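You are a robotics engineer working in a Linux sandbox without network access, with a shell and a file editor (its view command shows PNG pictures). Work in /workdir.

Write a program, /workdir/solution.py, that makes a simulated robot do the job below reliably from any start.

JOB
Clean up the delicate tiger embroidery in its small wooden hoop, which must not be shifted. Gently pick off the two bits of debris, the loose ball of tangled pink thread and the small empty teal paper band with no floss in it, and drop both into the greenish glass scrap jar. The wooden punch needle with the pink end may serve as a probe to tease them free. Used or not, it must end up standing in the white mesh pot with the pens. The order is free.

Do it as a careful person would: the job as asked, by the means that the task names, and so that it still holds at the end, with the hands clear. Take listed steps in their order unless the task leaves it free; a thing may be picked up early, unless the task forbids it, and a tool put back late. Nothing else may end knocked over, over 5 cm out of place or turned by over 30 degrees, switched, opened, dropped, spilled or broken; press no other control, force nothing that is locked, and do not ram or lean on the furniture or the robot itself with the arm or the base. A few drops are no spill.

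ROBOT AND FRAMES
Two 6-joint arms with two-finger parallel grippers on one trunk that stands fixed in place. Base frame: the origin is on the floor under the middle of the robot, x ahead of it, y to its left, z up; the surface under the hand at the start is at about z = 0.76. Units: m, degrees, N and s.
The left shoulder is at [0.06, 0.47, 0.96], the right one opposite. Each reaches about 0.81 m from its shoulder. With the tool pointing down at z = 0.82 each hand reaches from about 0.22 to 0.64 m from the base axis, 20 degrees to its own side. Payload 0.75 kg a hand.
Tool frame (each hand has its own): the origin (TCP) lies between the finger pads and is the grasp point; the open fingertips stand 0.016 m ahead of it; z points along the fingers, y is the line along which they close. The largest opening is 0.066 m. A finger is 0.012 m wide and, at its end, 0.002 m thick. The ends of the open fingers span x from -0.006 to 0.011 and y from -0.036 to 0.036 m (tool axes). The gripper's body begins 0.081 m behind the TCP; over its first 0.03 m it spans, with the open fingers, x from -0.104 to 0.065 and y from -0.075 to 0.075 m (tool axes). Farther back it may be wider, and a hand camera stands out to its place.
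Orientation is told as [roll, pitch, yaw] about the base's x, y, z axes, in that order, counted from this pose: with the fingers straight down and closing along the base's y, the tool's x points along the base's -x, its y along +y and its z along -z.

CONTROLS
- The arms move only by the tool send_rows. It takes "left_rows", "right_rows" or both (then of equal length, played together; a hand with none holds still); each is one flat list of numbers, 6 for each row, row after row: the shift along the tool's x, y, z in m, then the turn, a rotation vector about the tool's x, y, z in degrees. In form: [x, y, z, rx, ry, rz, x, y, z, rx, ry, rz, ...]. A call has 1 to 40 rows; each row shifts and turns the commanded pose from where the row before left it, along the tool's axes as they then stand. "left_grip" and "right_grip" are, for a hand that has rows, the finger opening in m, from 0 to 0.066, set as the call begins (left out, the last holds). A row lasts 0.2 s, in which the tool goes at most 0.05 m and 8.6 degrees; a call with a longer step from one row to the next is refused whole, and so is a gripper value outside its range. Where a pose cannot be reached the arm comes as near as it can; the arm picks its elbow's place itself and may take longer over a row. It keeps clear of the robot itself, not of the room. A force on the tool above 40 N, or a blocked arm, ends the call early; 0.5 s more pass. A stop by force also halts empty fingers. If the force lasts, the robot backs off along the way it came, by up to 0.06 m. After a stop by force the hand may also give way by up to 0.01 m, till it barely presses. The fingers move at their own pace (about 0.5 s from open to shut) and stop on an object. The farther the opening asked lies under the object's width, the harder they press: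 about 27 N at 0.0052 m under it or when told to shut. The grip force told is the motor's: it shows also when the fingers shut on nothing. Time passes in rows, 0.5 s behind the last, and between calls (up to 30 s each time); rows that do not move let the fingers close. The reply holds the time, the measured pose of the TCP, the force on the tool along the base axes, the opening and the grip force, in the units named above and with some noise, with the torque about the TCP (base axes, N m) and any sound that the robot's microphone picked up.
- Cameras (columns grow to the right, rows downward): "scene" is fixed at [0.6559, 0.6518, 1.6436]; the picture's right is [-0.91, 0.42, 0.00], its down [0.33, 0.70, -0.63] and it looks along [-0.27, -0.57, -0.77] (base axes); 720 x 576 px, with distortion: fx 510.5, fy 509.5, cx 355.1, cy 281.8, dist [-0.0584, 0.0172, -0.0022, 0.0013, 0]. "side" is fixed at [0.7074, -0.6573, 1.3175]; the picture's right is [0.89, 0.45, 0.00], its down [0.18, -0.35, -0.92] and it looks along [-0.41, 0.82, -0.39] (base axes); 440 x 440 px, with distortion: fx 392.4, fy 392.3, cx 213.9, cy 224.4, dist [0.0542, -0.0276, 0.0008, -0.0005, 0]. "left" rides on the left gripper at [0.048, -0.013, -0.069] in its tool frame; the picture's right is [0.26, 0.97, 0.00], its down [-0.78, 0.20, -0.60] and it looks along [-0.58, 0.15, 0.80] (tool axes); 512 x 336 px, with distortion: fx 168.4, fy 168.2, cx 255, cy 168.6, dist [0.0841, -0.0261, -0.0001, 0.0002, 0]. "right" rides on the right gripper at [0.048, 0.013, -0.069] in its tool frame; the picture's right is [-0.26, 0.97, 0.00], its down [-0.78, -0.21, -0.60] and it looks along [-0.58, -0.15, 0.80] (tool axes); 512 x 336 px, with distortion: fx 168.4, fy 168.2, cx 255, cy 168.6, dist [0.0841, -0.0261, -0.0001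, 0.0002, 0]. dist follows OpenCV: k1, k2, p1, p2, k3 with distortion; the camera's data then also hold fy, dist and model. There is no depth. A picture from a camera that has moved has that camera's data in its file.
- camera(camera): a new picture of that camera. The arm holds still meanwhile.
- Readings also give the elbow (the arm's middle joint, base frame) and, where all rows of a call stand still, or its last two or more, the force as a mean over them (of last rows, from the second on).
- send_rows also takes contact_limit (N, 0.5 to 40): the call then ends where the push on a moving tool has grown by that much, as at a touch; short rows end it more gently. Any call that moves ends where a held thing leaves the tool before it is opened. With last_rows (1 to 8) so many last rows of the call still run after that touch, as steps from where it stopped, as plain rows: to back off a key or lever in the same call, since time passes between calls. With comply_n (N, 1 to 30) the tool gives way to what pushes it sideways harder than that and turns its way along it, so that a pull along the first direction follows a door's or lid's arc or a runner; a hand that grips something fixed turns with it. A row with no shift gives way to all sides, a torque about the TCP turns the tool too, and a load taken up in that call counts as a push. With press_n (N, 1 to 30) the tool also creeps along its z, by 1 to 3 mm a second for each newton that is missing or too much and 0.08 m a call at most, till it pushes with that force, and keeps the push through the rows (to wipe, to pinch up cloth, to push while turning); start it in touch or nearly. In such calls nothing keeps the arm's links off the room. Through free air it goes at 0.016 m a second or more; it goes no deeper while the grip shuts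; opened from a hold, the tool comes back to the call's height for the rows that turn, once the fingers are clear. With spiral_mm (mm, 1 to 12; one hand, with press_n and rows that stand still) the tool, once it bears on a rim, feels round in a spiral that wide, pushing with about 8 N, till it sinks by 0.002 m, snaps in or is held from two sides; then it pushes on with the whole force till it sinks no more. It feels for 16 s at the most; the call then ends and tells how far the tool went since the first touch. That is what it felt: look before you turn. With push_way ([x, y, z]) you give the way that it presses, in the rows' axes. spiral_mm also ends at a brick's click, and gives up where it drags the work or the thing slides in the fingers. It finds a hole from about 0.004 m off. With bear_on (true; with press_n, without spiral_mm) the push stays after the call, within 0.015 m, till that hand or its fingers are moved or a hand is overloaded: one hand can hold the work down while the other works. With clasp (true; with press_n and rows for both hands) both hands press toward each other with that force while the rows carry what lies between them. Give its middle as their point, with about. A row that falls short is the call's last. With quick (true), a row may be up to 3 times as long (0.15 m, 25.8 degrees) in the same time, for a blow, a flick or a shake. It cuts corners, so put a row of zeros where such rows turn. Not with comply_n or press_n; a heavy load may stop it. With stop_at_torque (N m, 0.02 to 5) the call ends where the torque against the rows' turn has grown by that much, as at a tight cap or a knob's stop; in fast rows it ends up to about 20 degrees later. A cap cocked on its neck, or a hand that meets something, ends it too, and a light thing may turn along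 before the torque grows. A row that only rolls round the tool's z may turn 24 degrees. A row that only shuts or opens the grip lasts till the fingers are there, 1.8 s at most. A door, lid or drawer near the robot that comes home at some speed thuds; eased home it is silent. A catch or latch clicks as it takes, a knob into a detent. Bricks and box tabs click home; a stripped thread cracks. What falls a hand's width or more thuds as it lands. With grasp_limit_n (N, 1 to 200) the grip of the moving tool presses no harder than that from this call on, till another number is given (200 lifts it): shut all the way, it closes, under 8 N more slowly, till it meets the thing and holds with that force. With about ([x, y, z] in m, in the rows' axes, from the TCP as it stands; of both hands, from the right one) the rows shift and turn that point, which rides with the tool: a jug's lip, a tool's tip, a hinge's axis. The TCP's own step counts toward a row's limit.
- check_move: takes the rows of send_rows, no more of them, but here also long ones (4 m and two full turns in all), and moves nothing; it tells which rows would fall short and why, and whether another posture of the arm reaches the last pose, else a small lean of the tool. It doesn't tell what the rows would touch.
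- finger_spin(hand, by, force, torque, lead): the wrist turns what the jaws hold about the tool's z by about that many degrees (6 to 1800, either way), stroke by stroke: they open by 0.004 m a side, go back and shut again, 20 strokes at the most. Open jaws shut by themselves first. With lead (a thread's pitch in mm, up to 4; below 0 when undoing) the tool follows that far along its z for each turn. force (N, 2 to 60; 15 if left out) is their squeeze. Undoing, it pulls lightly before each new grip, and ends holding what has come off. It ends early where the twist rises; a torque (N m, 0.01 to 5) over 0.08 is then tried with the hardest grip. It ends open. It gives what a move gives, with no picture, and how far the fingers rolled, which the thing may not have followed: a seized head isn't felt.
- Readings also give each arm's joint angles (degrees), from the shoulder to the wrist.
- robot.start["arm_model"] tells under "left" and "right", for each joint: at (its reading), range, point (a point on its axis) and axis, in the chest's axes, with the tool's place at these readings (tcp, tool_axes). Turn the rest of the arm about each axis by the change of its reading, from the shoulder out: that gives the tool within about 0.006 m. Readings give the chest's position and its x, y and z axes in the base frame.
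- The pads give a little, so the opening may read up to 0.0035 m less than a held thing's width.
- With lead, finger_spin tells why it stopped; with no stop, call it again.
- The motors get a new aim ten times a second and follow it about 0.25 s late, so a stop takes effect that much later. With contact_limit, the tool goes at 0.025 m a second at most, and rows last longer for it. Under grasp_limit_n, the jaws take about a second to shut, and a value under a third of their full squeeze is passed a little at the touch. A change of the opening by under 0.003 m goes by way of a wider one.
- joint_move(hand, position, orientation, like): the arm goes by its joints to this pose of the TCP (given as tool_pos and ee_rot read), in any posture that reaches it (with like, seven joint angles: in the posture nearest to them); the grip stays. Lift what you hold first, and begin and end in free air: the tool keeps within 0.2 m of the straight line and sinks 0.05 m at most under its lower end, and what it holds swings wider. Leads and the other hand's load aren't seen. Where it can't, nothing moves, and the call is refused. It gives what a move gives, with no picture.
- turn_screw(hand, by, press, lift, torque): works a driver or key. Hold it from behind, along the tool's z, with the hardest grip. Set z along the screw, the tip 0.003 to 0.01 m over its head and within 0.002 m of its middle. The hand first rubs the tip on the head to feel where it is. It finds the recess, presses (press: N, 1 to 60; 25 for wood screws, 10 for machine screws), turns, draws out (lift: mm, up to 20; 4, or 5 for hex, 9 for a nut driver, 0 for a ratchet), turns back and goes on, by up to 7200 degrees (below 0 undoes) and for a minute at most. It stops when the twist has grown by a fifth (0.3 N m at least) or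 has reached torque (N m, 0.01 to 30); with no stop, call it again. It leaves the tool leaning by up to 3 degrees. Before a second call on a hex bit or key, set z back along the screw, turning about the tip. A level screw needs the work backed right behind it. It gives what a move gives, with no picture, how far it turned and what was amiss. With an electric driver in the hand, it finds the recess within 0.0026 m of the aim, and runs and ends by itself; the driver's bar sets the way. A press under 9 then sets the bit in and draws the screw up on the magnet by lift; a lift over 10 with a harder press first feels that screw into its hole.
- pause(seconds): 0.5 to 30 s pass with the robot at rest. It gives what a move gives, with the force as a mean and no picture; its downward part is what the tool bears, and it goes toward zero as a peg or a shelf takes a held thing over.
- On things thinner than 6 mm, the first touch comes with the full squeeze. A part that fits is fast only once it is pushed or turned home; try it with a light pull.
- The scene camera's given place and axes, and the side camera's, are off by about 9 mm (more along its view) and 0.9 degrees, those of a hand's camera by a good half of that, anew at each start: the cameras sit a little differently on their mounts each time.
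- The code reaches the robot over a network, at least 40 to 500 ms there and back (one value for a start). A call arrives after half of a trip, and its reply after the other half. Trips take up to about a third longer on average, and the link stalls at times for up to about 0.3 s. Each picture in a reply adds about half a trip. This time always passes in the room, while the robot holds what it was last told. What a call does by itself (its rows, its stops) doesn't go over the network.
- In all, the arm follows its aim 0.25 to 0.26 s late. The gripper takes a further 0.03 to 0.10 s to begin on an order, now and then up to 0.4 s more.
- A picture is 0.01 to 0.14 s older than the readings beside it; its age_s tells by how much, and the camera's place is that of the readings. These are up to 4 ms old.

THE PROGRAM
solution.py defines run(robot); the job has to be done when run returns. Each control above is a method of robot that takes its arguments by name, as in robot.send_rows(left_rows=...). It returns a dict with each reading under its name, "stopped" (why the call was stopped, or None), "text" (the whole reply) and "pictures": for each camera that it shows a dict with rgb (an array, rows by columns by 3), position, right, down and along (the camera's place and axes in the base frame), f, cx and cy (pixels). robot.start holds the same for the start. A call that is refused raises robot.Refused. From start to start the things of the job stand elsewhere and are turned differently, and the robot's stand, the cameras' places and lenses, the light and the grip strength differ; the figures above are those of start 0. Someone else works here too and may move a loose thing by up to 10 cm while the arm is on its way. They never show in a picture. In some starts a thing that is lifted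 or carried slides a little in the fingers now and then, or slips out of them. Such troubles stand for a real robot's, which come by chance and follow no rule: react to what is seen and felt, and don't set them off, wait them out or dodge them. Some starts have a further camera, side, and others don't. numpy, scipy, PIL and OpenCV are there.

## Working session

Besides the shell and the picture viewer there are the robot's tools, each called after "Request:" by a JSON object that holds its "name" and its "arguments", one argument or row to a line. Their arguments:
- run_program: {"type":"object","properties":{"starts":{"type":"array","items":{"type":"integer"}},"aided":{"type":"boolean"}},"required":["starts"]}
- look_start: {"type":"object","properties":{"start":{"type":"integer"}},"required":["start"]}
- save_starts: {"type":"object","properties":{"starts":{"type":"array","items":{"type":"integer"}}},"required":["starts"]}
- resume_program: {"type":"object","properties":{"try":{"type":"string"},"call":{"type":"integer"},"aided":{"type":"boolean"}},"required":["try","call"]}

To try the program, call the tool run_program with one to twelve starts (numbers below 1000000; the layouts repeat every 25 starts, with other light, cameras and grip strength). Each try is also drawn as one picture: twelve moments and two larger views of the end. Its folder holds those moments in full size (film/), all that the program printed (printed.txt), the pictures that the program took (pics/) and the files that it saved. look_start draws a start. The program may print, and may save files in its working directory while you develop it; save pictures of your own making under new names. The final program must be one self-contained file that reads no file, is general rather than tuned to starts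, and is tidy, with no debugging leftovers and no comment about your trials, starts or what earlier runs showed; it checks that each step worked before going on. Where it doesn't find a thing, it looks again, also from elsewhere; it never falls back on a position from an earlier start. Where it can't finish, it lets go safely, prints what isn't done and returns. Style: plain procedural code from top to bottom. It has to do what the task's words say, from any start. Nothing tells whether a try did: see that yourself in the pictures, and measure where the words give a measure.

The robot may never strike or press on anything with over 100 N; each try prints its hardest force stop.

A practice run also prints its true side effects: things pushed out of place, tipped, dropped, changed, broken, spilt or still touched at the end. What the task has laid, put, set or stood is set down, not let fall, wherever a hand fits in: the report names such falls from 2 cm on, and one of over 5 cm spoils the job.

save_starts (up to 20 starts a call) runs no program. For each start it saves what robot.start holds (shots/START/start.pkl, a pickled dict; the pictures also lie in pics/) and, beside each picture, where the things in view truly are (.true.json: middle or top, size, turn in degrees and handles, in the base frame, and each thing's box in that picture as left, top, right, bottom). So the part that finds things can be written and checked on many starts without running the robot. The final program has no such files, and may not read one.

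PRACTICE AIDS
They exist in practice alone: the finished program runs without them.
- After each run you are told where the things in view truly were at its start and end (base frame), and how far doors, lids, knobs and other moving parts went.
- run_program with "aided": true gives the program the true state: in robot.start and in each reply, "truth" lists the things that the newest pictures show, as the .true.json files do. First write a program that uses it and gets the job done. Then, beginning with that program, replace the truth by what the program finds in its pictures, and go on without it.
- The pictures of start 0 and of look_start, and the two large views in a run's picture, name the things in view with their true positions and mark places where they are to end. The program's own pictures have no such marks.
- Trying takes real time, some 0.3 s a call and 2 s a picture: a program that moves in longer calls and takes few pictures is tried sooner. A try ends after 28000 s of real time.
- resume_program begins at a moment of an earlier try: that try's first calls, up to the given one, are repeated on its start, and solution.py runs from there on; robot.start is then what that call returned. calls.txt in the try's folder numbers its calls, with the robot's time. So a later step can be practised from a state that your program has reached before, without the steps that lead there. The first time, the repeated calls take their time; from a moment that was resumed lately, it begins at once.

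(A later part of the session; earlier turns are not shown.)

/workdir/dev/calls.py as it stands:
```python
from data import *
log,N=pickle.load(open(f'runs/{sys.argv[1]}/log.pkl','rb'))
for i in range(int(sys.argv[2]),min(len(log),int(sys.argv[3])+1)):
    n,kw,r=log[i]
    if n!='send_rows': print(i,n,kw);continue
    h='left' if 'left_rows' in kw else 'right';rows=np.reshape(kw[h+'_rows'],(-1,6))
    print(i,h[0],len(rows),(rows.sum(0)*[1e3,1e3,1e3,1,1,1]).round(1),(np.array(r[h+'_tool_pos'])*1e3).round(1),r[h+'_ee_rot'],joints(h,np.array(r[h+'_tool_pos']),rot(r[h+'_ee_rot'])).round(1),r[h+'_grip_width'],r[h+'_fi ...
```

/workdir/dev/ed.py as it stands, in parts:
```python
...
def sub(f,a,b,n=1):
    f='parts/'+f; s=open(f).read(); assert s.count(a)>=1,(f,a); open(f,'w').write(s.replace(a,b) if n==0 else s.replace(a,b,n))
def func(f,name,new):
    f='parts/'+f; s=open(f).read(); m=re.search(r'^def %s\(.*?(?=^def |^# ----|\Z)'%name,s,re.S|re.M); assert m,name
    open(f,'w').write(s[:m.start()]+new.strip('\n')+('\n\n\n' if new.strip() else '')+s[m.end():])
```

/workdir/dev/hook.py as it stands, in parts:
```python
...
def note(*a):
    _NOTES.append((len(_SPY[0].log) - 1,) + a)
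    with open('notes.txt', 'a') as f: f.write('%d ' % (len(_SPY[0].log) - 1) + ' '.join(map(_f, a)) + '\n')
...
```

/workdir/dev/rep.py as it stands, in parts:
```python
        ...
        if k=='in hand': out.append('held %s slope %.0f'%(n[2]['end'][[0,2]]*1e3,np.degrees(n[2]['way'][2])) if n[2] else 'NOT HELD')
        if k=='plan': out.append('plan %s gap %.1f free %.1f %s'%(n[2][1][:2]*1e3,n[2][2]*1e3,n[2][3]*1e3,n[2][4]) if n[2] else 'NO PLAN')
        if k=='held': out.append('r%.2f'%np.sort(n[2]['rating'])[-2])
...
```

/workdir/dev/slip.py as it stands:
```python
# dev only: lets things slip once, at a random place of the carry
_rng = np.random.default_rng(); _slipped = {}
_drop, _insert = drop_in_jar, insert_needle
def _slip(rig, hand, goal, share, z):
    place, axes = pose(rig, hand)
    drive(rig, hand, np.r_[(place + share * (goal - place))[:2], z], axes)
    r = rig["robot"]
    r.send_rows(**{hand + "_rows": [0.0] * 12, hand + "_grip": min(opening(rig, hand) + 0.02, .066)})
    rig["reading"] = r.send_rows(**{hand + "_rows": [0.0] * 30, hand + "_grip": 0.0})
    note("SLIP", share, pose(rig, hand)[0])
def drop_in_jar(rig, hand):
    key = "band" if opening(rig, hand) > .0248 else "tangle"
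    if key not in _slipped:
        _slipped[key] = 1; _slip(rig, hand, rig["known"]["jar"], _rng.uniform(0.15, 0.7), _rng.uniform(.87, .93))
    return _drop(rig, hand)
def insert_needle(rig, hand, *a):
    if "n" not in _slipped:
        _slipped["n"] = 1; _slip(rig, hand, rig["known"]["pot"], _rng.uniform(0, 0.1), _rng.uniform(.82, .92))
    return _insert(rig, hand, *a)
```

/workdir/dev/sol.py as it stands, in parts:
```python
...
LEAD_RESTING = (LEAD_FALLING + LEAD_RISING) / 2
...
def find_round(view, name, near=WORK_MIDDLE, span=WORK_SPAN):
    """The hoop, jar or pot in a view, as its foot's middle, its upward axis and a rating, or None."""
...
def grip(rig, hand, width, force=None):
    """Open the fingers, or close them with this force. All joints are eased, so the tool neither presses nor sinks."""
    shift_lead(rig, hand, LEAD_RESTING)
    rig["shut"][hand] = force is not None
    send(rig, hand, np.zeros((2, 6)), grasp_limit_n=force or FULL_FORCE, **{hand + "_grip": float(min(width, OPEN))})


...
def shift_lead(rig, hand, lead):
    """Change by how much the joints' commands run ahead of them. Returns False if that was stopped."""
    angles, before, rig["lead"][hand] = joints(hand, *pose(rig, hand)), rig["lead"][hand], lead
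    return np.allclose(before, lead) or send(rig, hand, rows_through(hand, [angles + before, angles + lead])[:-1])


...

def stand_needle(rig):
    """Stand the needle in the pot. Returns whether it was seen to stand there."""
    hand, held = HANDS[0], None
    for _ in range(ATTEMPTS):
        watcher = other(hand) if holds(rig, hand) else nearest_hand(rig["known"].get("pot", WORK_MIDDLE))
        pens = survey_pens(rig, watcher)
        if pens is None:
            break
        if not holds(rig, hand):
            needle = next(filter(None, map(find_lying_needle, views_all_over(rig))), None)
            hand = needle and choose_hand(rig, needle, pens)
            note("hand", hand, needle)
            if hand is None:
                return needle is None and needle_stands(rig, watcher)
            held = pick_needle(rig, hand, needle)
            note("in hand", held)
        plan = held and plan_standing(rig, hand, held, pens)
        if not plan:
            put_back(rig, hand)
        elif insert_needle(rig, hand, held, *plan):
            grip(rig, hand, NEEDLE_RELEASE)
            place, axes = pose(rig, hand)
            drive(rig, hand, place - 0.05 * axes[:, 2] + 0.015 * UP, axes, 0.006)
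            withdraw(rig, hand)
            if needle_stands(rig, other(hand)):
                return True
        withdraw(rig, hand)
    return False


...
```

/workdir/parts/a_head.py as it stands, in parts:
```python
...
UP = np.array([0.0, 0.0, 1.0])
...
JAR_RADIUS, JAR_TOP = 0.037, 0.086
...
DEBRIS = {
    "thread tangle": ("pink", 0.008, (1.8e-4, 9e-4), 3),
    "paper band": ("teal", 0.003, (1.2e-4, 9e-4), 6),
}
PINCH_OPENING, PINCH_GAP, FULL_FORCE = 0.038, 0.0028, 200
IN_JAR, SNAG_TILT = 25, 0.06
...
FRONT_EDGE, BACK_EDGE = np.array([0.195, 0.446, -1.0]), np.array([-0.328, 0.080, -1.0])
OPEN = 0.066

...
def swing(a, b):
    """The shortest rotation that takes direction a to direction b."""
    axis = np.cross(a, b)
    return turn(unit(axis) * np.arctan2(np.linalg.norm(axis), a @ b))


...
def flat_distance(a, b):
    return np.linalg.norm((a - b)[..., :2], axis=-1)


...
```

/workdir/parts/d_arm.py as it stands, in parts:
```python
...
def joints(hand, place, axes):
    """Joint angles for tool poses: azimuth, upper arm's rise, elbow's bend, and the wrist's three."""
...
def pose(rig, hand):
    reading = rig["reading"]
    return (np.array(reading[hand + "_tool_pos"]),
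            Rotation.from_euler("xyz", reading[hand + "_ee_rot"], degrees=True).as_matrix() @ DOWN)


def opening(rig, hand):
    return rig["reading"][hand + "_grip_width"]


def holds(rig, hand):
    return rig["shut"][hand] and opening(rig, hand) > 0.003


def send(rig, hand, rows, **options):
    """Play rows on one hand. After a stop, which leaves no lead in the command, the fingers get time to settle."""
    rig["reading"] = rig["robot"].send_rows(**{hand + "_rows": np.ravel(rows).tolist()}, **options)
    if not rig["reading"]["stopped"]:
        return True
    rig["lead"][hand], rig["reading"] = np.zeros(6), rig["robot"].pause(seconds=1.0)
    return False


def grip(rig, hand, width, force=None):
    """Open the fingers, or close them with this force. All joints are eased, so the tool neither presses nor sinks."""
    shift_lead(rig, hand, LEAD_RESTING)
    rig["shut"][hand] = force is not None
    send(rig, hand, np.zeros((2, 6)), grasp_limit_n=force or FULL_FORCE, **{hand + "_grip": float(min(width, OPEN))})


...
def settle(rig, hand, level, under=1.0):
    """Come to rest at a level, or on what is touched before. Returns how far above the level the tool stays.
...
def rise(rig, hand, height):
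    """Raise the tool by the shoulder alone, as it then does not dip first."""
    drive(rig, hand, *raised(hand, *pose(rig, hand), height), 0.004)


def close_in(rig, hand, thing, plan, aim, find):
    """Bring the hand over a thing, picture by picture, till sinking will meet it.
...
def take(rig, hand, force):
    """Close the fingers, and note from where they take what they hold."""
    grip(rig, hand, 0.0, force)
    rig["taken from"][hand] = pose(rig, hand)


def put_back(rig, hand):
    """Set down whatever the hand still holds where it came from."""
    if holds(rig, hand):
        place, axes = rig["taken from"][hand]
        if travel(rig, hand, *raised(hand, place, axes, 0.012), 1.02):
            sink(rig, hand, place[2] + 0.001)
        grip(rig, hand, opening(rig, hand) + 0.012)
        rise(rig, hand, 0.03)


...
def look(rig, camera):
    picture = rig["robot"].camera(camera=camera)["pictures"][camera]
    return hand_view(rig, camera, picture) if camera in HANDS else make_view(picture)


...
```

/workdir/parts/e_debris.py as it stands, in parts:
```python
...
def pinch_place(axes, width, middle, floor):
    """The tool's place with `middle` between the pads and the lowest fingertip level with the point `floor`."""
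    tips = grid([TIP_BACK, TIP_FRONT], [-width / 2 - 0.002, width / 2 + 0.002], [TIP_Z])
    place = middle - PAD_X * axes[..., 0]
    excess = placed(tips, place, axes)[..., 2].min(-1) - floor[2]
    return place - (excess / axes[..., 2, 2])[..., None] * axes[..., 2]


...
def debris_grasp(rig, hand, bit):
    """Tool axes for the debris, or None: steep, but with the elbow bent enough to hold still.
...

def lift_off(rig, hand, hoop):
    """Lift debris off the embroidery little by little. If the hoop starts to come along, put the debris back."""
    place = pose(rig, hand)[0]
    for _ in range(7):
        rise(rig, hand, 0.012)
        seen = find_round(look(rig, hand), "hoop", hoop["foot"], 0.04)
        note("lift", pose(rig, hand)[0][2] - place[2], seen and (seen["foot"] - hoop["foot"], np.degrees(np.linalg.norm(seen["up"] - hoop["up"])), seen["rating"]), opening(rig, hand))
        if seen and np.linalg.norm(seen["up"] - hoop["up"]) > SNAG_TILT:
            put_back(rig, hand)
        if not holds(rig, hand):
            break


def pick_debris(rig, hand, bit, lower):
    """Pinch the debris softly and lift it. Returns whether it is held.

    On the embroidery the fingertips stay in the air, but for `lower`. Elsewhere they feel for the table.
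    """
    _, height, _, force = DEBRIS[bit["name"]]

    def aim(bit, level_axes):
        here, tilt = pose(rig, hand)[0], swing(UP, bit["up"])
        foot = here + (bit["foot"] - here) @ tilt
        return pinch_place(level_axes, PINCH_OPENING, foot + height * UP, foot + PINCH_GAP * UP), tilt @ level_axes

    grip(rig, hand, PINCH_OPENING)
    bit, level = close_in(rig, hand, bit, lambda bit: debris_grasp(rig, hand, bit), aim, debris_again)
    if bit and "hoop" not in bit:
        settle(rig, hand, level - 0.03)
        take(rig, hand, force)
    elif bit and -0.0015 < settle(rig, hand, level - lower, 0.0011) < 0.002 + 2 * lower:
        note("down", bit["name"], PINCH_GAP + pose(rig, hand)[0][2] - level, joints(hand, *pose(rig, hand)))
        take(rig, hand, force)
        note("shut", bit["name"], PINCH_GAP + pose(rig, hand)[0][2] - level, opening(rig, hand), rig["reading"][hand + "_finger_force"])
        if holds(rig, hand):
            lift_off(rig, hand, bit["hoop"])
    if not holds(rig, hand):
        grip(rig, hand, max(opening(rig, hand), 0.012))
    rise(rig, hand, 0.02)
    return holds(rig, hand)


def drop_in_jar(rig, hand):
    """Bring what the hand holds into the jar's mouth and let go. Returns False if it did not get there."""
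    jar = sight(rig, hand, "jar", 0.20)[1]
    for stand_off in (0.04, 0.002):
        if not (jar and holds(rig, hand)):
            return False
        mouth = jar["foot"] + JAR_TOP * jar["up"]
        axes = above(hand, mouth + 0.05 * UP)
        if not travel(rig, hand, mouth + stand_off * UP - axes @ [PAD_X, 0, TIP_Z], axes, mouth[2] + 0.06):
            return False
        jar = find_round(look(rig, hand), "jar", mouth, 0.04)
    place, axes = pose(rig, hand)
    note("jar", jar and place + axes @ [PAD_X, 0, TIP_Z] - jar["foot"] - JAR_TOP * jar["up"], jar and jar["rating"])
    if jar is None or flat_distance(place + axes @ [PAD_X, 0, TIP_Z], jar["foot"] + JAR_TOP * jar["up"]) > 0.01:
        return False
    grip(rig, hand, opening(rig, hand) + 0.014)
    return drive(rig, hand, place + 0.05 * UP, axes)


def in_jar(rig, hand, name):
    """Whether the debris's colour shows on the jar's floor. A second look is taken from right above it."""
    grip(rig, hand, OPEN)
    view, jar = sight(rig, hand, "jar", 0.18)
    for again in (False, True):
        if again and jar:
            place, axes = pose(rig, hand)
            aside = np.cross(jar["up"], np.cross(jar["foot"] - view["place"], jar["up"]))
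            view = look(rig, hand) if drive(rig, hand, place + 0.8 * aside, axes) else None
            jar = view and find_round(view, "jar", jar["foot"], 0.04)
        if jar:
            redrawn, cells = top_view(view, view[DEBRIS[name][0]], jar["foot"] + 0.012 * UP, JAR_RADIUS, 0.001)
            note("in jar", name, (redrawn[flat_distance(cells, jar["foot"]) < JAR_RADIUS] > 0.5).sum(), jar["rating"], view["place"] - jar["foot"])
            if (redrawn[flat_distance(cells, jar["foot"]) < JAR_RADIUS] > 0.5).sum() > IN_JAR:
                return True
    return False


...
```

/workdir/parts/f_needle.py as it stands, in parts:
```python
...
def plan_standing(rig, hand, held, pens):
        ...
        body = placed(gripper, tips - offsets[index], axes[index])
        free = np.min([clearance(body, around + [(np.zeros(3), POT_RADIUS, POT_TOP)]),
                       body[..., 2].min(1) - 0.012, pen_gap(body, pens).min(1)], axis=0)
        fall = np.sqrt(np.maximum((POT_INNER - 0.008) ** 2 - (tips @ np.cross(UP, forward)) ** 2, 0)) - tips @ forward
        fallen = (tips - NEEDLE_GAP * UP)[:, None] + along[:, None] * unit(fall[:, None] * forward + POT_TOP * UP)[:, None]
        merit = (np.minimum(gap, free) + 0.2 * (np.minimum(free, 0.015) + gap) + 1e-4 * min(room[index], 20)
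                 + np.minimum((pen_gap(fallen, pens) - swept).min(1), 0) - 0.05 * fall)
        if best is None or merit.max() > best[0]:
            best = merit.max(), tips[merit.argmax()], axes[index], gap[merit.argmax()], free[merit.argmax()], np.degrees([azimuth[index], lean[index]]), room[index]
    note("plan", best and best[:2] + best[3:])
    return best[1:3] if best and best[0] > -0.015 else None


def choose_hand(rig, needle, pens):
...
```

View /workdir/runs/045_start92/film.png

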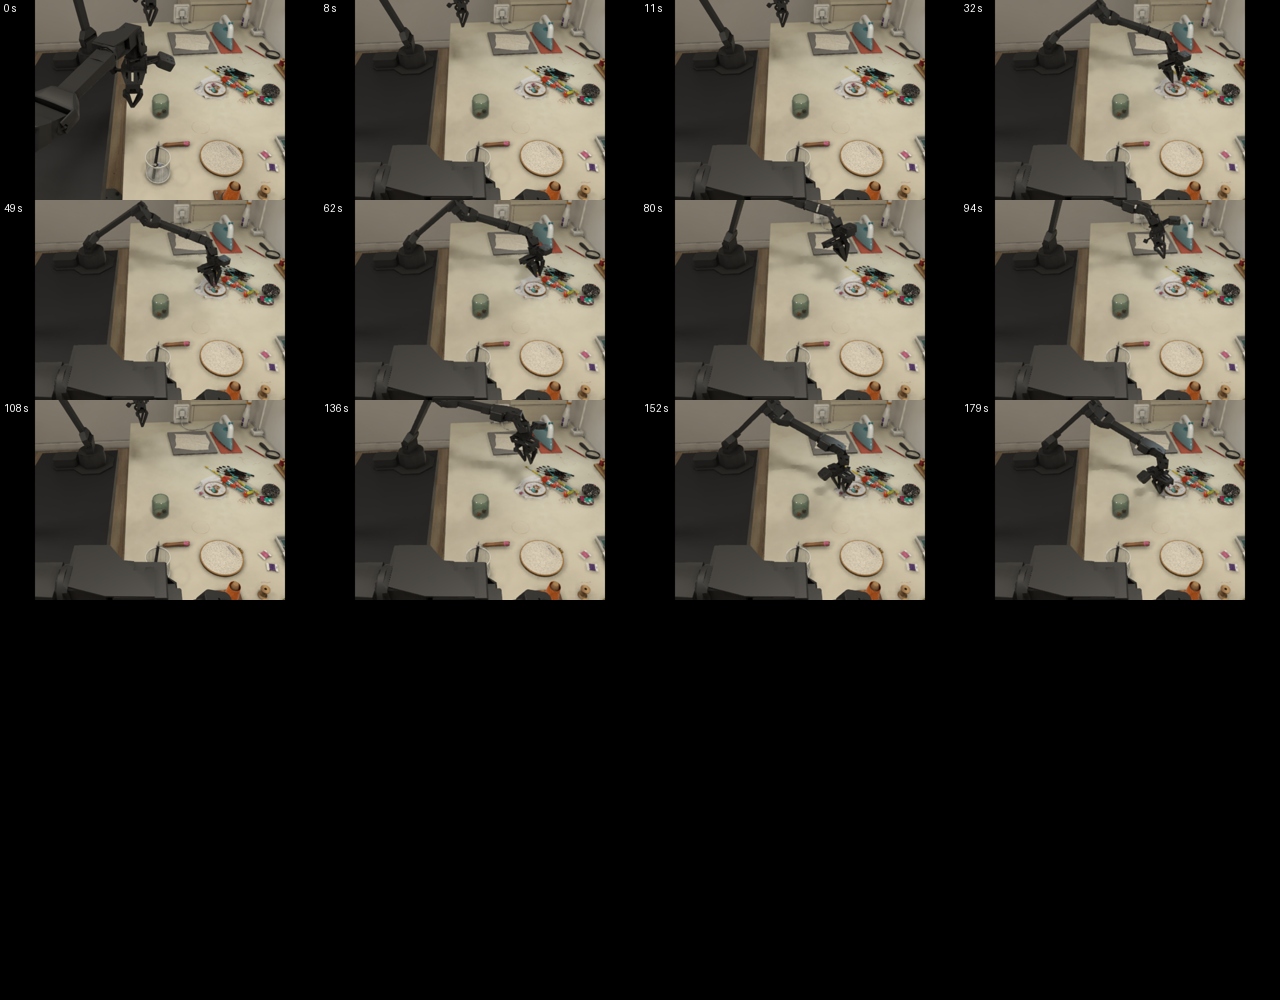

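```bash
cd /workdir; cp -r parts dev/parts_v4; python3 - <<'E'
import sys; sys.path.insert(0,'dev')
from ed import *
func('d_arm.py','send','''
def send(rig, hand, rows, **options):
    """Play rows on one hand. Returns False if that was stopped, which leaves no lead in the command.

    Fingers that have lost what they held are opened at once, as they may have caught cloth or thread instead.
    """
    rig["reading"] = rig["robot"].send_rows(**{hand + "_rows": np.ravel(rows).tolist()}, **options)
    stopped = rig["reading"]["stopped"]
    if stopped:
        rig["lead"][hand], rig["reading"] = np.zeros(6), rig["robot"].pause(seconds=1.0)
    if rig["shut"][hand] and not holds(rig, hand):
        grip(rig, hand, LET_GO)
        return False
    return not stopped
''')
sub('a_head.py','OPEN = 0.066','OPEN, LET_GO = 0.066, 0.014')
func('e_debris.py','lift_off','''
def lift_off(rig, hand, hoop):
    """Lift debris off the embroidery little by little. If the hoop starts to come along, put the debris back."""
    for _ in range(7):
        rise(rig, hand, 0.012)
        seen = find_round(look(rig, hand), "hoop", hoop["foot"], 0.04)
        note("lift", pose(rig, hand)[0][2] - rig["taken from"][hand][0][2], seen and (seen["foot"] - hoop["foot"], np.degrees(np.linalg.norm(seen["up"] - hoop["up"])), seen["rating"]), opening(rig, hand))
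        if seen and np.linalg.norm(seen["up"] - hoop["up"]) > SNAG_TILT:
            put_back(rig, hand)
        if not holds(rig, hand):
            break
''')
func('e_debris.py','pick_debris','''
def pick_debris(rig, hand, bit, lower):
    """Pinch the debris softly and lift it. Returns whether it is held.

    The fingertips close a little above the cloth, less `lower`. Off the hoop they first feel for the table.
    """
    _, height, _, force = DEBRIS[bit["name"]]

    def aim(bit, level_axes):
        here, tilt = pose(rig, hand)[0], swing(UP, bit["up"])
        foot = here + (bit["foot"] - here) @ tilt
        return pinch_place(level_axes, PINCH_OPENING, foot + height * UP, foot + PINCH_GAP * UP), tilt @ level_axes

    grip(rig, hand, PINCH_OPENING)
    bit, level = close_in(rig, hand, bit, lambda bit: debris_grasp(rig, hand, bit), aim, debris_again)
    if bit and "hoop" not in bit:
        settle(rig, hand, level - 0.03)
        level = pose(rig, hand)[0][2] + PINCH_GAP
        rise(rig, hand, 2 * PINCH_GAP)
    if bit and -0.0015 < settle(rig, hand, level - lower, 0.0011) < 0.002 + 2 * lower:
        note("down", bit["name"], PINCH_GAP + pose(rig, hand)[0][2] - level, joints(hand, *pose(rig, hand)))
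        take(rig, hand, force)
        note("shut", bit["name"], PINCH_GAP + pose(rig, hand)[0][2] - level, opening(rig, hand), rig["reading"][hand + "_finger_force"])
    if holds(rig, hand) and "hoop" in bit:
        lift_off(rig, hand, bit["hoop"])
    rise(rig, hand, 0.02)
    return holds(rig, hand)
''')
sub('e_debris.py','grip(rig, hand, opening(rig, hand) + 0.014)','grip(rig, hand, opening(rig, hand) + LET_GO)')
sub('d_arm.py','grip(rig, hand, opening(rig, hand) + 0.012)','grip(rig, hand, opening(rig, hand) + LET_GO)')
sub('e_debris.py','''            note("in jar", name, (redrawn[flat_distance(cells, jar["foot"]) < JAR_RADIUS] > 0.5).sum(), jar["rating"], view["place"] - jar["foot"])
            if (redrawn[flat_distance(cells, jar["foot"]) < JAR_RADIUS] > 0.5).sum() > IN_JAR:
''','''            area = (redrawn[flat_distance(cells, jar["foot"]) < JAR_RADIUS] > 0.5).sum()
            note("in jar", name, area, jar["rating"], view["place"] - jar["foot"])
            if area > IN_JAR:
''')
sub('f_needle.py','''            best = merit.max(), tips[merit.argmax()], axes[index], gap[merit.argmax()], free[merit.argmax()], np.degrees([azimuth[index], lean[index]]), room[index]
    note("plan", best and best[:2] + best[3:])
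    return best[1:3] if best and best[0] > -0.015 else None
''','''            best = merit.max(), tips[merit.argmax()], axes[index]
            note("_plan", gap[merit.argmax()], free[merit.argmax()], np.degrees([azimuth[index], lean[index]]), room[index])
    note("plan", best and best[:2])
    return best[1:] if best and best[0] > -0.015 else None
''')
E
cat dev/hook.py
```

```text
# ---- development hook (never in the final file)
import pickle as _pk, time as _tm
np.set_printoptions(suppress=True, linewidth=200, precision=4)
_run = run
class _Spy:
    def __init__(s, robot): s.r = robot; s.start = robot.start; s.Refused = robot.Refused; s.log = [('start', {}, robot.start)]
    def fill(s):
        s.start = dict(s.start); s.start['pictures'] = dict(s.start.get('pictures') or {})
        for c in ('left', 'right', 'scene'):
            if c not in s.start['pictures']: s.start['pictures'][c] = s.r.camera(camera=c)['pictures'][c]
        if globals().get('NO_SIDE'): s.start['pictures'].pop('side', None)
        s.log = [('start', {}, s.start)]
    def __getattr__(s, n):
        f = getattr(s.r, n)
        def g(**kw):
            r = f(**kw); s.log.append((n, kw, r))
            if r.get('stopped'): print('  STOP', len(s.log) - 1, r['stopped'][:110]); _pk.dump((s.log, _NOTES), open('log.pkl', 'wb'))
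            return r
        return g
def run(robot):
    s = _Spy(robot); s.fill(); _SPY.append(s)
    try: _run(s)
    finally: _pk.dump((s.log, _NOTES), open('log.pkl', 'wb'))
_NOTES = []
def _f(x):
    if isinstance(x, dict): return '{' + ' '.join(k + ':' + _f(v) for k, v in x.items()) + '}'
    if isinstance(x, (list, tuple)) and x and not all(map(np.isscalar, x)): return '(' + ' '.join(map(_f, x)) + ')'
    if isinstance(x, (np.ndarray, list, tuple)): return '[' + ' '.join('%.4g' % round(v, 4) for v in np.ravel(x)) + ']'
    return '%.4g' % x if isinstance(x, (float, np.floating)) else str(x)
def note(*a):
    _NOTES.append((len(_SPY[0].log) - 1,) + a)
    with open('notes.txt', 'a') as f: f.write('%d ' % (len(_SPY[0].log) - 1) + ' '.join(map(_f, a)) + '\n')
_SPY = []
```

```bash
cd /workdir; python3 - <<'E'
import sys; sys.path.insert(0,'dev')
from ed import *
sub('d_arm.py','''    shift_lead(rig, hand, LEAD_RESTING)
    rig["shut"][hand] = force is not None
''','''    rig["shut"][hand] = force is not None
    shift_lead(rig, hand, LEAD_RESTING)
''')
s=open('dev/rep.py').read()
s=s.replace("""        if k=='plan': out.append('plan %s gap %.1f free %.1f %s'%(n[2][1][:2]*1e3,n[2][2]*1e3,n[2][3]*1e3,n[2][4]) if n[2] else 'NO PLAN')""",
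"""        if k=='_plan': P=n[2:]
        if k=='plan': out.append('plan %s gap %.1f free %.1f %s'%(n[2][1][:2]*1e3,P[0]*1e3,P[1]*1e3,P[2]) if n[2] else 'NO PLAN')""")
open('dev/rep.py','w').write(s)
s=open('dev/slip.py').read()
s=s.replace('_rng.uniform(0.15, 0.7)','_rng.uniform(0.24, 0.4)')
s+='''def stand_needle(rig):
    return True
'''
open('dev/slip2.py','w').write(s)
E
cat > dev/build.sh <<'E'
cd /workdir; cat parts/[a-y]_*.py > dev/sol.py
case "$1" in
 final) grep -v '^ *note(' dev/sol.py > solution.py;;
 dev) cat dev/sol.py $2 dev/hook.py > solution.py;;
esac
E
sh dev/build.sh dev dev/slip2.py; python3 -c "import ast;ast.parse(open('solution.py').read())"
```

```text
(no output)
```

Request:
{"name": "run_program", "arguments": {
  "starts": [92,56,57,58],
  "aided": true
}}

```text
start 92: the program ran to its end; ended at 397 s after 263 calls; force stops 0; side effects: none; picture: runs/046_start92/film.png
truly, at the start (base frame, m): thread tangle middle [0.654, 0.32, 0.781], turned 67.0 degrees; scrap jar middle [0.381, 0.154, 0.803], turned -118.0 degrees; empty skein band middle [0.646, 0.279, 0.775], turned -90.0 degrees; punch needle middle [0.414, -0.03, 0.769], turned -90.0 degrees; pen pot middle [0.35, -0.15, 0.809], turned -90.0 degrees; tiger embroidery hoop middle [0.664, 0.301, 0.767], turned -90.0 degrees; pen middle [0.343, -0.14, 0.823], turned 71.0 degrees; pen middle [0.35, -0.157, 0.823], turned -109.0 degrees; thread tangle middle [0.373, 0.139, 0.772], turned -118.0 degrees; thread tangle middle [0.398, 0.155, 0.772], turned -118.0 degrees; practice hoop middle [0.59, -0.098, 0.765], turned -70.0 degrees; floss cone middle [0.565, -0.27, 0.824], turned -90.0 degrees
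truly, at the end (base frame, m): thread tangle middle [0.563, 0.277, 0.771], turned 76.0 degrees; scrap jar middle [0.381, 0.154, 0.803], turned -118.0 degrees; empty skein band middle [0.366, 0.174, 0.77], turned -149.0 degrees; punch needle middle [0.414, -0.03, 0.769], turned -90.0 degrees; pen pot middle [0.35, -0.15, 0.809], turned -90.0 degrees; tiger embroidery hoop middle [0.664, 0.301, 0.767], turned -90.0 degrees; winder crank middle [0.534, -0.48, 0.823], turned to 0.0 degrees (shut 0.0, open 360.0); winder chuck middle [0.565, -0.38, 0.806], turned to 0.0 degrees (shut 0.0, open 360.0); pen middle [0.35, -0.157, 0.823], turned -109.0 degrees; floss cone middle [0.565, -0.27, 0.824], turned -90.0 degrees; pen middle [0.343, -0.14, 0.823], turned 71.0 degrees; thread tangle middle [0.398, 0.155, 0.772], turned -118.0 degrees; thread tangle middle [0.373, 0.139, 0.772], turned -118.0 degrees; parked thread middle [0.641, 0.345, 0.773]; parked thread middle [0.638, 0.336, 0.773]; parked thread middle [0.645, 0.349, 0.773]
truly, parts that move: winder crank turns from 0 (shut) to 360 (open) degrees: 0 at the start, 0 to 0 on the way, 0 at the end; winder chuck turns from 0 (shut) to 360 (open) degrees: 0 at the start, 0 to 0 on the way, 0 at the end; hoop thumb screw turns from -360 (shut) to 360 (open) degrees: -0 at the start, -0 to -0 on the way, -0 at the end; practice hoop screw turns from -360 (shut) to 0 (open) degrees: 0 at the start, 0 to 0 on the way, 0 at the end
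Not done: the thread tangle is not in the scrap jar.

start 56: the program ran to its end; ended at 314 s after 206 calls; force stops 0; side effects: none; picture: runs/046_start56/film.png
truly, at the start (base frame, m): thread tangle middle [0.654, 0.37, 0.781], turned 67.0 degrees; scrap jar middle [0.306, 0.171, 0.803], turned 68.0 degrees; empty skein band middle [0.646, 0.329, 0.775], turned -90.0 degrees; punch needle middle [0.414, 0.02, 0.769], turned -90.0 degrees; pen pot middle [0.35, -0.1, 0.809], turned -90.0 degrees; tiger embroidery hoop middle [0.664, 0.351, 0.767], turned -90.0 degrees; pen middle [0.343, -0.09, 0.823], turned 71.0 degrees; pen middle [0.35, -0.107, 0.823], turned -109.0 degrees; thread tangle middle [0.289, 0.169, 0.772], turned 68.0 degrees; thread tangle middle [0.312, 0.187, 0.772], turned 68.0 degrees; practice hoop middle [0.59, -0.048, 0.765], turned -70.0 degrees; floss cone middle [0.565, -0.22, 0.824], turned -90.0 degrees
truly, at the end (base frame, m): thread tangle middle [0.577, 0.303, 0.772], turned 103.0 degrees; scrap jar middle [0.306, 0.171, 0.803], turned 68.0 degrees; empty skein band middle [0.308, 0.155, 0.767], turned 10.0 degrees; punch needle middle [0.414, 0.02, 0.769], turned -90.0 degrees; pen pot middle [0.35, -0.1, 0.809], turned -90.0 degrees; tiger embroidery hoop middle [0.664, 0.351, 0.767], turned -90.0 degrees; winder crank middle [0.534, -0.43, 0.823], turned to 0.0 degrees (shut 0.0, open 360.0); winder chuck middle [0.565, -0.33, 0.806], turned to 0.0 degrees (shut 0.0, open 360.0); thread tangle middle [0.313, 0.187, 0.772], turned 67.0 degrees; thread tangle middle [0.289, 0.169, 0.772], turned 68.0 degrees; floss cone middle [0.565, -0.22, 0.824], turned -90.0 degrees; parked thread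 middle [0.645, 0.399, 0.773]; linen cloth middle [0.636, 0.384, 0.764]; pen middle [0.35, -0.107, 0.823], turned -109.0 degrees; pen middle [0.343, -0.09, 0.823], turned 71.0 degrees
truly, parts that move: winder crank turns from 0 (shut) to 360 (open) degrees: 0 at the start, 0 to 0 on the way, 0 at the end; winder chuck turns from 0 (shut) to 360 (open) degrees: 0 at the start, 0 to 0 on the way, 0 at the end; hoop thumb screw turns from -360 (shut) to 360 (open) degrees: -0 at the start, -0 to -0 on the way, 0 at the end; practice hoop screw turns from -360 (shut) to 0 (open) degrees: 0 at the start, 0 to 0 on the way, 0 at the end; press ram slides from -1 (shut) to 31 (open) mm: 0 at the start, 0 to 0 on the way, 0 at the end
Not done: the thread tangle is not in the scrap jar.

start 57: the program ran to its end; ended at 887 s after 393 calls; force stops 0; side effects: none; picture: runs/046_start57/film.png
truly, at the start (base frame, m): thread tangle middle [0.654, 0.37, 0.781], turned 67.0 degrees; scrap jar middle [0.423, 0.27, 0.803], turned -100.0 degrees; empty skein band middle [0.646, 0.329, 0.775], turned -90.0 degrees; punch needle middle [0.414, 0.02, 0.769], turned -90.0 degrees; pen pot middle [0.35, -0.1, 0.809], turned -90.0 degrees; tiger embroidery hoop middle [0.664, 0.351, 0.767], turned -90.0 degrees; pen middle [0.343, -0.09, 0.823], turned 71.0 degrees; pen middle [0.35, -0.107, 0.823], turned -109.0 degrees; thread tangle middle [0.439, 0.276, 0.772], turned -100.0 degrees; thread tangle middle [0.42, 0.253, 0.772], turned -100.0 degrees; linen cloth middle [0.636, 0.384, 0.764]; practice hoop middle [0.59, -0.048, 0.765], turned -70.0 degrees; floss cone middle [0.565, -0.22, 0.824], turned -90.0 degrees
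truly, at the end (base frame, m): thread tangle middle [0.59, 0.326, 0.77], turned 71.0 degrees; scrap jar middle [0.423, 0.27, 0.803], turned -100.0 degrees; empty skein band middle [0.404, 0.287, 0.77], turned 42.0 degrees; punch needle middle [0.414, 0.02, 0.769], turned -90.0 degrees; pen pot middle [0.35, -0.1, 0.809], turned -90.0 degrees; tiger embroidery hoop middle [0.663, 0.352, 0.767], turned -90.0 degrees; winder crank middle [0.534, -0.43, 0.823], turned to 0.0 degrees (shut 0.0, open 360.0); thread tangle middle [0.439, 0.276, 0.772], turned -100.0 degrees; thread tangle middle [0.42, 0.253, 0.772], turned -100.0 degrees; winder chuck middle [0.565, -0.33, 0.806], turned to 0.0 degrees (shut 0.0, open 360.0); floss cone middle [0.565, -0.22, 0.824], turned -90.0 degrees; pen middle [0.35, -0.107, 0.823], turned -109.0 degrees; linen cloth middle [0.635, 0.384, 0.764]; pen middle [0.343, -0.09, 0.823], turned 71.0 degrees
truly, parts that move: winder crank turns from 0 (shut) to 360 (open) degrees: 0 at the start, 0 to 0 on the way, 0 at the end; winder chuck turns from 0 (shut) to 360 (open) degrees: 0 at the start, 0 to 0 on the way, 0 at the end; hoop thumb screw turns from -360 (shut) to 360 (open) degrees: -0 at the start, -0 to -0 on the way, 0 at the end
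Not done: the thread tangle is not in the scrap jar.

start 58: the program ran to its end; ended at 328 s after 208 calls; force stops 0; side effects: none; picture: runs/046_start58/film.png
truly, at the start (base frame, m): thread tangle middle [0.654, 0.37, 0.781], turned 67.0 degrees; scrap jar middle [0.518, 0.201, 0.803], turned 165.0 degrees; empty skein band middle [0.646, 0.329, 0.775], turned -90.0 degrees; punch needle middle [0.414, 0.02, 0.769], turned -90.0 degrees; pen pot middle [0.35, -0.1, 0.809], turned -90.0 degrees; tiger embroidery hoop middle [0.664, 0.351, 0.767], turned -90.0 degrees; pen middle [0.343, -0.09, 0.823], turned 71.0 degrees; pen middle [0.35, -0.107, 0.823], turned -109.0 degrees; thread tangle middle [0.502, 0.205, 0.772], turned 165.0 degrees; thread tangle middle [0.522, 0.184, 0.772], turned 165.0 degrees; practice hoop middle [0.59, -0.048, 0.765], turned -70.0 degrees; floss cone middle [0.565, -0.22, 0.824], turned -90.0 degrees
truly, at the end (base frame, m): thread tangle middle [0.536, 0.212, 0.777], turned 99.0 degrees; scrap jar middle [0.518, 0.201, 0.803], turned 165.0 degrees; empty skein band middle [0.626, 0.293, 0.766], turned -94.0 degrees; punch needle middle [0.414, 0.02, 0.769], turned -90.0 degrees; pen pot middle [0.35, -0.1, 0.809], turned -90.0 degrees; tiger embroidery hoop middle [0.666, 0.352, 0.767], turned -91.0 degrees; winder crank middle [0.534, -0.43, 0.823], turned to 0.0 degrees (shut 0.0, open 360.0); winder chuck middle [0.565, -0.33, 0.806], turned to 0.0 degrees (shut 0.0, open 360.0); floss cone middle [0.565, -0.22, 0.824], turned -90.0 degrees; thread tangle middle [0.501, 0.205, 0.772], turned 165.0 degrees; pen middle [0.35, -0.107, 0.823], turned -109.0 degrees; parked thread middle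 [0.645, 0.406, 0.772]; linen cloth middle [0.639, 0.385, 0.764]; pen middle [0.343, -0.09, 0.823], turned 71.0 degrees; thread tangle middle [0.522, 0.184, 0.772], turned 164.0 degrees
truly, parts that move: winder crank turns from 0 (shut) to 360 (open) degrees: 0 at the start, 0 to 0 on the way, 0 at the end; winder chuck turns from 0 (shut) to 360 (open) degrees: 0 at the start, 0 to 0 on the way, 0 at the end; hoop thumb screw turns from -360 (shut) to 360 (open) degrees: -0 at the start, -0 to -0 on the way, -0 at the end; practice hoop screw turns from -360 (shut) to 0 (open) degrees: 0 at the start, 0 to 0 on the way, 0 at the end; press ram slides from -1 (shut) to 31 (open) mm: 0 at the start, 0 to 0 on the way, 0 at the end
Not done: the paper band is not in the scrap jar.
```

```bash
cd /workdir; python3 dev/rep.py 046 | cut -c1-900; for s in 92 56 58; do echo == $s; grep -v " lift \| lying" runs/046_start$s/notes.txt | sed -n '/SLIP/,$p' | cut -c1-170 | head -24; done
```

```text
start56 thread top 10 | e-3.2 e-1.1 tangle[3] gap 2.1 w 23.6 lift(tilt 0.6 miss 0) jar:0 jar:0 e0.8 band[3] gap 3.8 w 25.9 lift(tilt 0.4 miss 0) jar:0 jar:0 cand [526.5 257.5] True TOUCH(-2.9 9.6N 28.9) e28.9 e-1.4 e0.9 band[4] gap 3.3 w 6.3 jar:302
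start57 thread top 16 | e-0.6 tangle[3] gap 1.3 w 19.8 lift(tilt 0.2 miss 0) jar:0 jar:0 cand [593. 313.] True jar:0 jar:0 cand [593.2 313.4] True jar:0 jar:0 cand [593.2 313.4] True jar:0 jar:0 cand [593. 313.] True jar:0 jar:0 cand [593. 313.] True jar:0 jar:0 cand [593.2 313.4] True jar:0 jar:0 cand [593.2 313.4] True jar:0 jar:0 cand [593.2 313.4] True jar:0 jar:0 cand [593. 313.] True e-2.1 e-0.9 band[3] gap 2.4 w 25.7 lift(tilt 0.5 miss 0) jar:0 jar:0 cand [583.4 296.5] True TOUCH(-2.7 8.6N 27.1) e27.0 e-0.5 band[3] gap 1.2 w 26.0 jar:64
start58 thread top 10 | e-1.0 tangle[3] gap 2.0 w 23.6 lift(tilt 0.3 miss 0) jar:0 jar:0 cand [609. 317.] True TOUCH(-6.6 9.8N 27.9) e28.1 e-1.5 e0.2 tangle[4] gap 2.0 w 20.2 jar:161 e-1.3 e-0.4 band[3] gap 2.5 w 25.7 lift(tilt 0.4 miss 0) jar:0 jar:0
start92 thread top 10 | e-0.9 tangle[4] gap 1.8 w 21.3 lift(tilt 0.4 miss 0) jar:0 jar:0 e-0.9 band[3] gap 2.7 w 25.9 lift(tilt 0.3 miss 0) jar:0 jar:0 cand [570.9 258.3] True TOUCH(-6.0 9.8N 38.1) e37.9 e0.0 band[3] gap 2.0 w 14.1 jar:0 jar:0 cand [571.1 257.7] True TOUCH(-4.8 11.2N 27.0) e26.9 e-0.3 band[5] gap 0.9 w 26.1 jar:20 jar:210
== 92
57 SLIP 0.3481 [0.569 0.2586 0.9075]
69 in jar thread tangle 0 0.8286 [-0.0434 0.0092 0.2407]
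71 in jar thread tangle 0 0.6471 [-0.0087 -0.0149 0.237]
74 candidate {name:thread tangle foot:[0.758 -0.089 0.76] way:[-0.4472 0.8944 0] up:[0 0 1] area:0.000544} False
74 candidate {name:thread tangle foot:[0.472 -0.014 0.76] way:[0 1 0] up:[0 0 1] area:0.00041} False
74 candidate {name:thread tangle foot:[0.7618 -0.1456 0.76] way:[0.3162 0.9487 0] up:[0 0 1] area:0.00034} False
78 candidate {name:thread tangle foot:[0.8402 0.2014 0.76] way:[0.6727 0.7399 0] up:[0 0 1] area:0.000612} False
78 candidate {name:thread tangle foot:[0.441 0.005 0.76] way:[0 1 0] up:[0 0 1] area:0.000354} False
78 candidate {name:thread tangle foot:[0.689 -0.066 0.76] way:[0 1 0] up:[0 0 1] area:0.000286} False
81 candidate {name:thread tangle foot:[0.8119 0.2185 0.76] way:[0.5812 0.8137 0] up:[0 0 1] area:0.00051} False
81 candidate {name:thread tangle foot:[0.7775 -0.2515 0.76] way:[-0.7071 0.7071 0] up:[0 0 1] area:0.000362} False
81 candidate {name:thread tangle foot:[0.6708 -0.0274 0.76] way:[-0.3162 0.9487 0] up:[0 0 1] area:0.000304} False
84 candidate {name:thread tangle foot:[0.985 0.276 0.76] way:[1 0 0] up:[0 0 1] area:0.00051} False
87 candidate {name:thread tangle foot:[0.9086 0.2046 0.76] way:[0.9701 0.2425 0] up:[0 0 1] area:0.00051} False
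87 candidate {name:thread tangle foot:[0.46 -0.006 0.76] way:[1 0 0] up:[0 0 1] area:0.000298} False
87 candidate {name:thread tangle foot:[0.7154 -0.0878 0.76] way:[-0.4472 0.8944 0] up:[0 0 1] area:0.00029} False
87 candidate {name:thread tangle foot:[0.5985 0.2785 0.76] way:[0.7071 0.7071 0] up:[0 0 1] area:0.000234} False
90 candidate {name:thread tangle foot:[0.476 -0.031 0.76] way:[1 0 0] up:[0 0 1] area:0.00032} False
93 candidate {name:thread tangle foot:[0.751 -0.12 0.76] way:[-0.4472 0.8944 0] up:[0 0 1] area:0.000432} False
93 candidate {name:thread tangle foot:[0.475 -0.047 0.76] way:[0 1 0] up:[0 0 1] area:0.000388} False
102 off 0.065 0.06101 [-0.0042 -0.0148 0.0008] [1.6 -22.9 15.5] [-24.19 24.95 35.03 17.47 64.01 -45.51]
104 off 0.024 0.02419 [0.0002 -0.0001 0.0002] [3.8 -22.9 13.8] [-23.23 24.53 41.4 19.69 58.32 -46.03]
112 off 0.024 0.00916 [0.0009 0.0006 0.0001] [4.9 -21.7 13.3] [-23.18 22.9 40.89 19.68 58.71 -45.75]
119 eased True -0.0009397
== 56
56 SLIP 0.3157 [0.5582 0.3077 0.9253]
68 in jar thread tangle 0 0.7958 [-0.0099 0.0261 0.2501]
70 in jar thread tangle 0 0.6236 [0.0153 0.0149 0.2451]
73 candidate {name:thread tangle foot:[0.8608 0.2573 0.76] way:[0.2747 0.9615 0] up:[0 0 1] area:0.000374} False
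73 candidate {name:thread tangle foot:[0.459 0.017 0.76] way:[1 0 0] up:[0 0 1] area:0.000326} False
73 candidate {name:thread tangle foot:[0.7354 0.4258 0.76] way:[-0.2631 0.9648 0] up:[0 0 1] area:0.00024} False
74 candidate {name:thread tangle foot:[0.7427 -0.0449 0.76] way:[-0.3939 0.9191 0] up:[0 0 1] area:0.000586} False
74 candidate {name:thread tangle foot:[0.7337 0.4219 0.76] way:[-0.3162 0.9487 0] up:[0 0 1] area:0.000318} False
77 candidate {name:thread tangle foot:[0.8036 0.2568 0.76] way:[0.3162 0.9487 0] up:[0 0 1] area:0.000492} False
77 candidate {name:thread tangle foot:[0.7388 -0.0561 0.76] way:[-0.4961 0.8682 0] up:[0 0 1] area:0.000476} False
77 candidate {name:thread tangle foot:[0.9731 0.4967 0.76] way:[0.9487 0.3162 0] up:[0 0 1] area:0.00031} False
80 candidate {name:thread tangle foot:[0.8453 0.2556 0.76] way:[0.4061 0.9138 0] up:[0 0 1] area:0.000634} False
83 candidate {name:thread tangle foot:[0.8154 -0.1167 0.76] way:[-0.5145 0.8575 0] up:[0 0 1] area:0.000772} False
83 candidate {name:thread tangle foot:[0.8654 0.2516 0.76] way:[0.3417 0.9398 0] up:[0 0 1] area:0.000664} False
86 candidate {name:thread tangle foot:[0.7608 0.2616 0.76] way:[0.4472 0.8944 0] up:[0 0 1] area:0.000434} False
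86 candidate {name:thread tangle foot:[0.7005 -0.0225 0.76] way:[-0.7071 0.7071 0] up:[0 0 1] area:0.00037} False
86 candidate {name:thread tangle foot:[0.451 0.016 0.76] way:[1 0 0] up:[0 0 1] area:0.000344} False
89 candidate {name:thread tangle foot:[0.8578 0.2247 0.76] way:[0.6 0.8 0] up:[0 0 1] area:0.000538} False
89 candidate {name:thread tangle foot:[0.7526 -0.0722 0.76] way:[-0.4472 0.8944 0] up:[0 0 1] area:0.000388} False
89 candidate {name:thread tangle foot:[0.476 0.006 0.76] way:[1 0 0] up:[0 0 1] area:0.000346} False
92 candidate {name:thread tangle foot:[0.475 -0.006 0.76] way:[0 1 0] up:[0 0 1] area:0.000408} False
101 off 0.065 0.0635 [0.0042 0.0005 0.0007] [-7.5 -13.4 24.5] [-13.34 27.34 37.68 2.405 64.51 -37.7]
103 off 0.024 0.02602 [0.0005 -0.0004 0.0001] [-6.1 -10.1 23.3] [-13.13 24.83 39.53 1.155 63.56 -36.3]
112 off 0.024 0.009337 [0.0002 -0.0004 0] [-5.2 -9 22.8] [-13.15 23.39 39.79 1.161 63.27 -35.97]
== 58
54 SLIP 0.3943 [0.6164 0.3005 0.9262]
66 in jar thread tangle 0 0.8721 [-0.047 0.011 0.2488]
68 in jar thread tangle 0 0.6782 [-0.0112 0.0019 0.2445]
71 candidate {name:thread tangle foot:[0.8812 0.2494 0.76] way:[0.4472 0.8944 0] up:[0 0 1] area:0.000644} False
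71 candidate {name:thread tangle foot:[0.7662 -0.0614 0.76] way:[-0.4472 0.8944 0] up:[0 0 1] area:0.000484} False
71 candidate {name:thread tangle foot:[0.486 0.006 0.76] way:[1 0 0] up:[0 0 1] area:0.00033} False
71 candidate {name:thread tangle foot:[0.772 -0.118 0.76] way:[0 1 0] up:[0 0 1] area:0.000186} False
72 candidate {name:thread tangle foot:[0.4517 0.0239 0.76] way:[-0.3511 0.9363 0] up:[0 0 1] area:0.000492} False
72 candidate {name:thread tangle foot:[0.609 0.317 0.76] way:[0 1 0] up:[0 0 1] area:0.000304} True
81 off 0.065 0.06806 [0.001 -0.0007 0.0009] [9.1 5.6 -128.1] [-17.73 28.87 41.02 2.189 67.38 110.2]
83 off 0.024 0.01946 [-0.0006 0.0035 0.0001] [4.9 3.9 -129] [-17.57 24.62 41.92 1.988 66.72 110.9]
85 off 0.024 0.02566 [0.0016 0.0011 0.0002] [5.1 3.9 -129.2] [-17.68 24.26 39.99 1.878 68.1 111.1]
94 off 0.024 0.007256 [0.0007 0.0005 0] [3.6 3.2 -129.3] [-17.77 22.43 39.94 1.779 67.98 111]
100 touch -0.006642 9.8 0.02786
102 eased False 0.02806
105 eased True -0.0015
108 eased True 0.0002
108 down thread tangle 0.002 [-17.78 21.56 39.61 1.678 68.01 111]
109 shut thread tangle 0.002 0.0202 2.2
117 jar [-0.0006 0.0016 0.0021] 0.6102
124 in jar thread tangle 161 0.8339 [-0.0466 0.015 0.2528]
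134 off 0.065 0.06345 [0.0015 -0.0044 0.0008] [-2.4 -19.6 21.3] [-16.93 28.58 40.97 11.51 61.02 -41.93]
136 off 0.024 0.02197 [-0.0007 0.0006 0.0001] [-0.2 -16 18.3] [-16.16 25.69 42.81 10.2 59.87 -38.56]
144 off 0.024 0.009883 [0.0009 0.0006 0] [0.2 -15.4 18.1] [-16.13 24.49 42.73 10.18 59.44 -38.49]
```

```bash
cd /workdir; cat dev/data.py; grep -n "True" runs/046_start57/notes.txt | head -5 | cut -c1-150; grep -n "camera" runs/046_start57/calls.txt | sed -n 1,30p | tr '\n' ' '; python3 dev/calls.py 046_start57 50 85 | cut -c1-120 | grep -n camera
```

```text
import sys; sys.path.insert(0,'dev')
import pickle,json,glob,numpy as np,cv2,time
np.set_printoptions(suppress=True,linewidth=200,precision=4)
from sol import *
DOWN=np.diag([-1.,1,-1])
def rot(e): return Rotation.from_euler('xyz',e,degrees=True).as_matrix()@DOWN
def truth(th):
    T={}
    for t in th:
        if t['name']!='thread tangle' or t['centre'][2]>.776: T[t['name']]=np.array(t['centre'])
    N={'hoop':'tiger embroidery hoop','jar':'scrap jar','pot':'pen pot','needle':'punch needle','band':'empty skein band','tangle':'thread tangle'}
    T={k:T[v] for k,v in N.items()};T['hoop']=T['hoop']-[.004,0,0];return T
def mounts(st):
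    M={}
    for h in HANDS:
        v=make_view(st['pictures'][h]);R=rot(st[h+'_ee_rot']);p=np.array(st[h+'_tool_pos'])
        v['place'],v['axes']=R.T@(v['place']-p),R.T@v['axes'];M[h]=((v['place'],v['axes']),find_mount(v,st[h+'_grip_width']))
    return M
def hview(p,h,M):
    v=make_view(p)
    if h in M:
        (gp,gR),(tp,tR)=M[h];R=v['axes']@gR.T;t=v['place']-R@gp;v['place'],v['axes']=t+R@tp,R@tR;v['slack']=.07;v['tool']=(t,R)
    v['rgb']=p['rgb'];return v
def shots(n=range(40)):
    for s in n:
        st=pickle.load(open(f'shots/{s}/start.pkl','rb'))
        yield s,st,truth(sum([json.load(open(f'shots/{s}/pics/000_{c}.true.json'))['things'] for c in st['pictures']],[]))
def logs():
    for f in sorted(glob.glob('runs/006*/log.pkl')):
        log,_=pickle.load(open(f,'rb'));st=log[0][1];M=mounts(st)
        yield f[9:16],truth(st['truth']),[(t,c,hview(p,c,M)) for t,r,l in log[1:] for c,p in r['pictures'].items()]
def tile(v,c,half,curves,size=300,img=None):
    c=project(v,c);k=size/(2*half)
    src=v['rgb'][...,::-1].copy() if img is None else cv2.cvtColor(np.clip(img*255,0,255).astype(np.uint8),cv2.COLOR_GRAY2BGR)
    im=cv2.warpAffine(src,np.array([[k,0,size/2-k*c[0]],[0,k,size/2-k*c[1]]]),(size,size),flags=cv2.INTER_CUBIC)
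    for P in curves:
        for u in (project(v,P)-c)*k+size/2: cv2.circle(im,(int(round(u[0])),int(round(u[1]))),1,(0,0,255),-1)
    return im
def sheet(ims,n,f='out/a.png'):
    ims=ims+[ims[0]*0]*(-len(ims)%n);cv2.imwrite(f,np.vstack([np.hstack(ims[i:i+n]) for i in range(0,len(ims),n)]))
def rings_of(r,name):
    vals=np.r_[r['foot'],Rotation.from_matrix(swing(UP,r['up'])).as_rotvec()[:2]]
    return [ring(vals,*c[:2])[0][::3] for c in ROUND[name][4]]
import sol
sol.note=lambda *a:None
def load(d):
    log,N=pickle.load(open(f'runs/{d}/log.pkl','rb'))
    class Rb: start=log[0][2]
    rig=set_up(Rb)
    def V(i):
        c=log[i][1]['camera'];p=log[i][2]['pictures'][c];v=hand_view(rig,c,p) if c in HANDS else make_view(p);v['rgb']=p['rgb'];v['name']=c;return v
    return log,N,rig,V
def outline(v,end,way):
    at=np.linspace(0,.128,33);r=np.interp(at,NEEDLE_AT,NEEDLE_RADIUS);ac=unit(np.cross(way,end-v['place']))
    return [end+at[:,None]*way+s*r[:,None]*ac for s in(1,-1)]
4:31 eased True -0.0005977
23:67 candidate {name:thread tangle foot:[0.593 0.313 0.76] way:[0 1 0] up:[0 0 1] area:0.000222} True
33:92 candidate {name:thread tangle foot:[0.5932 0.3134 0.76] way:[0.4472 0.8944 0] up:[0 0 1] area:0.00022} True
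43:117 candidate {name:thread tangle foot:[0.5932 0.3134 0.76] way:[0.4472 0.8944 0] up:[0 0 1] area:0.00022} True
53:142 candidate {name:thread tangle foot:[0.593 0.313 0.76] way:[0 1 0] up:[0 0 1] area:0.00022} True
3:3 8.5 s camera 4:4 9.4 s camera 5:5 10.7 s camera 6:6 12.1 s camera 7:7 12.6 s camera 10:10 18.8 s camera 16:16 32.8 s camera 18:18 38.3 s camera 26:26 48.3 s camera 34:34 61.5 s camera 36:36 64.7 s camera 38:38 67.9 s camera 40:40 71.1 s camera 42:42 74.3 s camera 44:44 77.6 s camera 46:46 80.8 s camera 56:56 104.4 s camera 62:62 114.8 s camera 64:64 118.0 s camera 67:67 124.3 s camera 70:70 135.0 s camera 76:76 153.2 s camera 81:81 168.4 s camera 87:87 178.5 s camera 89:89 181.9 s camera 92:92 188.3 s camera 95:95 199.5 s camera 101:101 217.9 s camera 106:106 233.1 s camera 112:112 244.0 s camera 7:56 camera {'camera': 'left'}
13:62 camera {'camera': 'left'}
15:64 camera {'camera': 'left'}
18:67 camera {'camera': 'scene'}
21:70 camera {'camera': 'left'}
27:76 camera {'camera': 'left'}
32:81 camera {'camera': 'left'}
```

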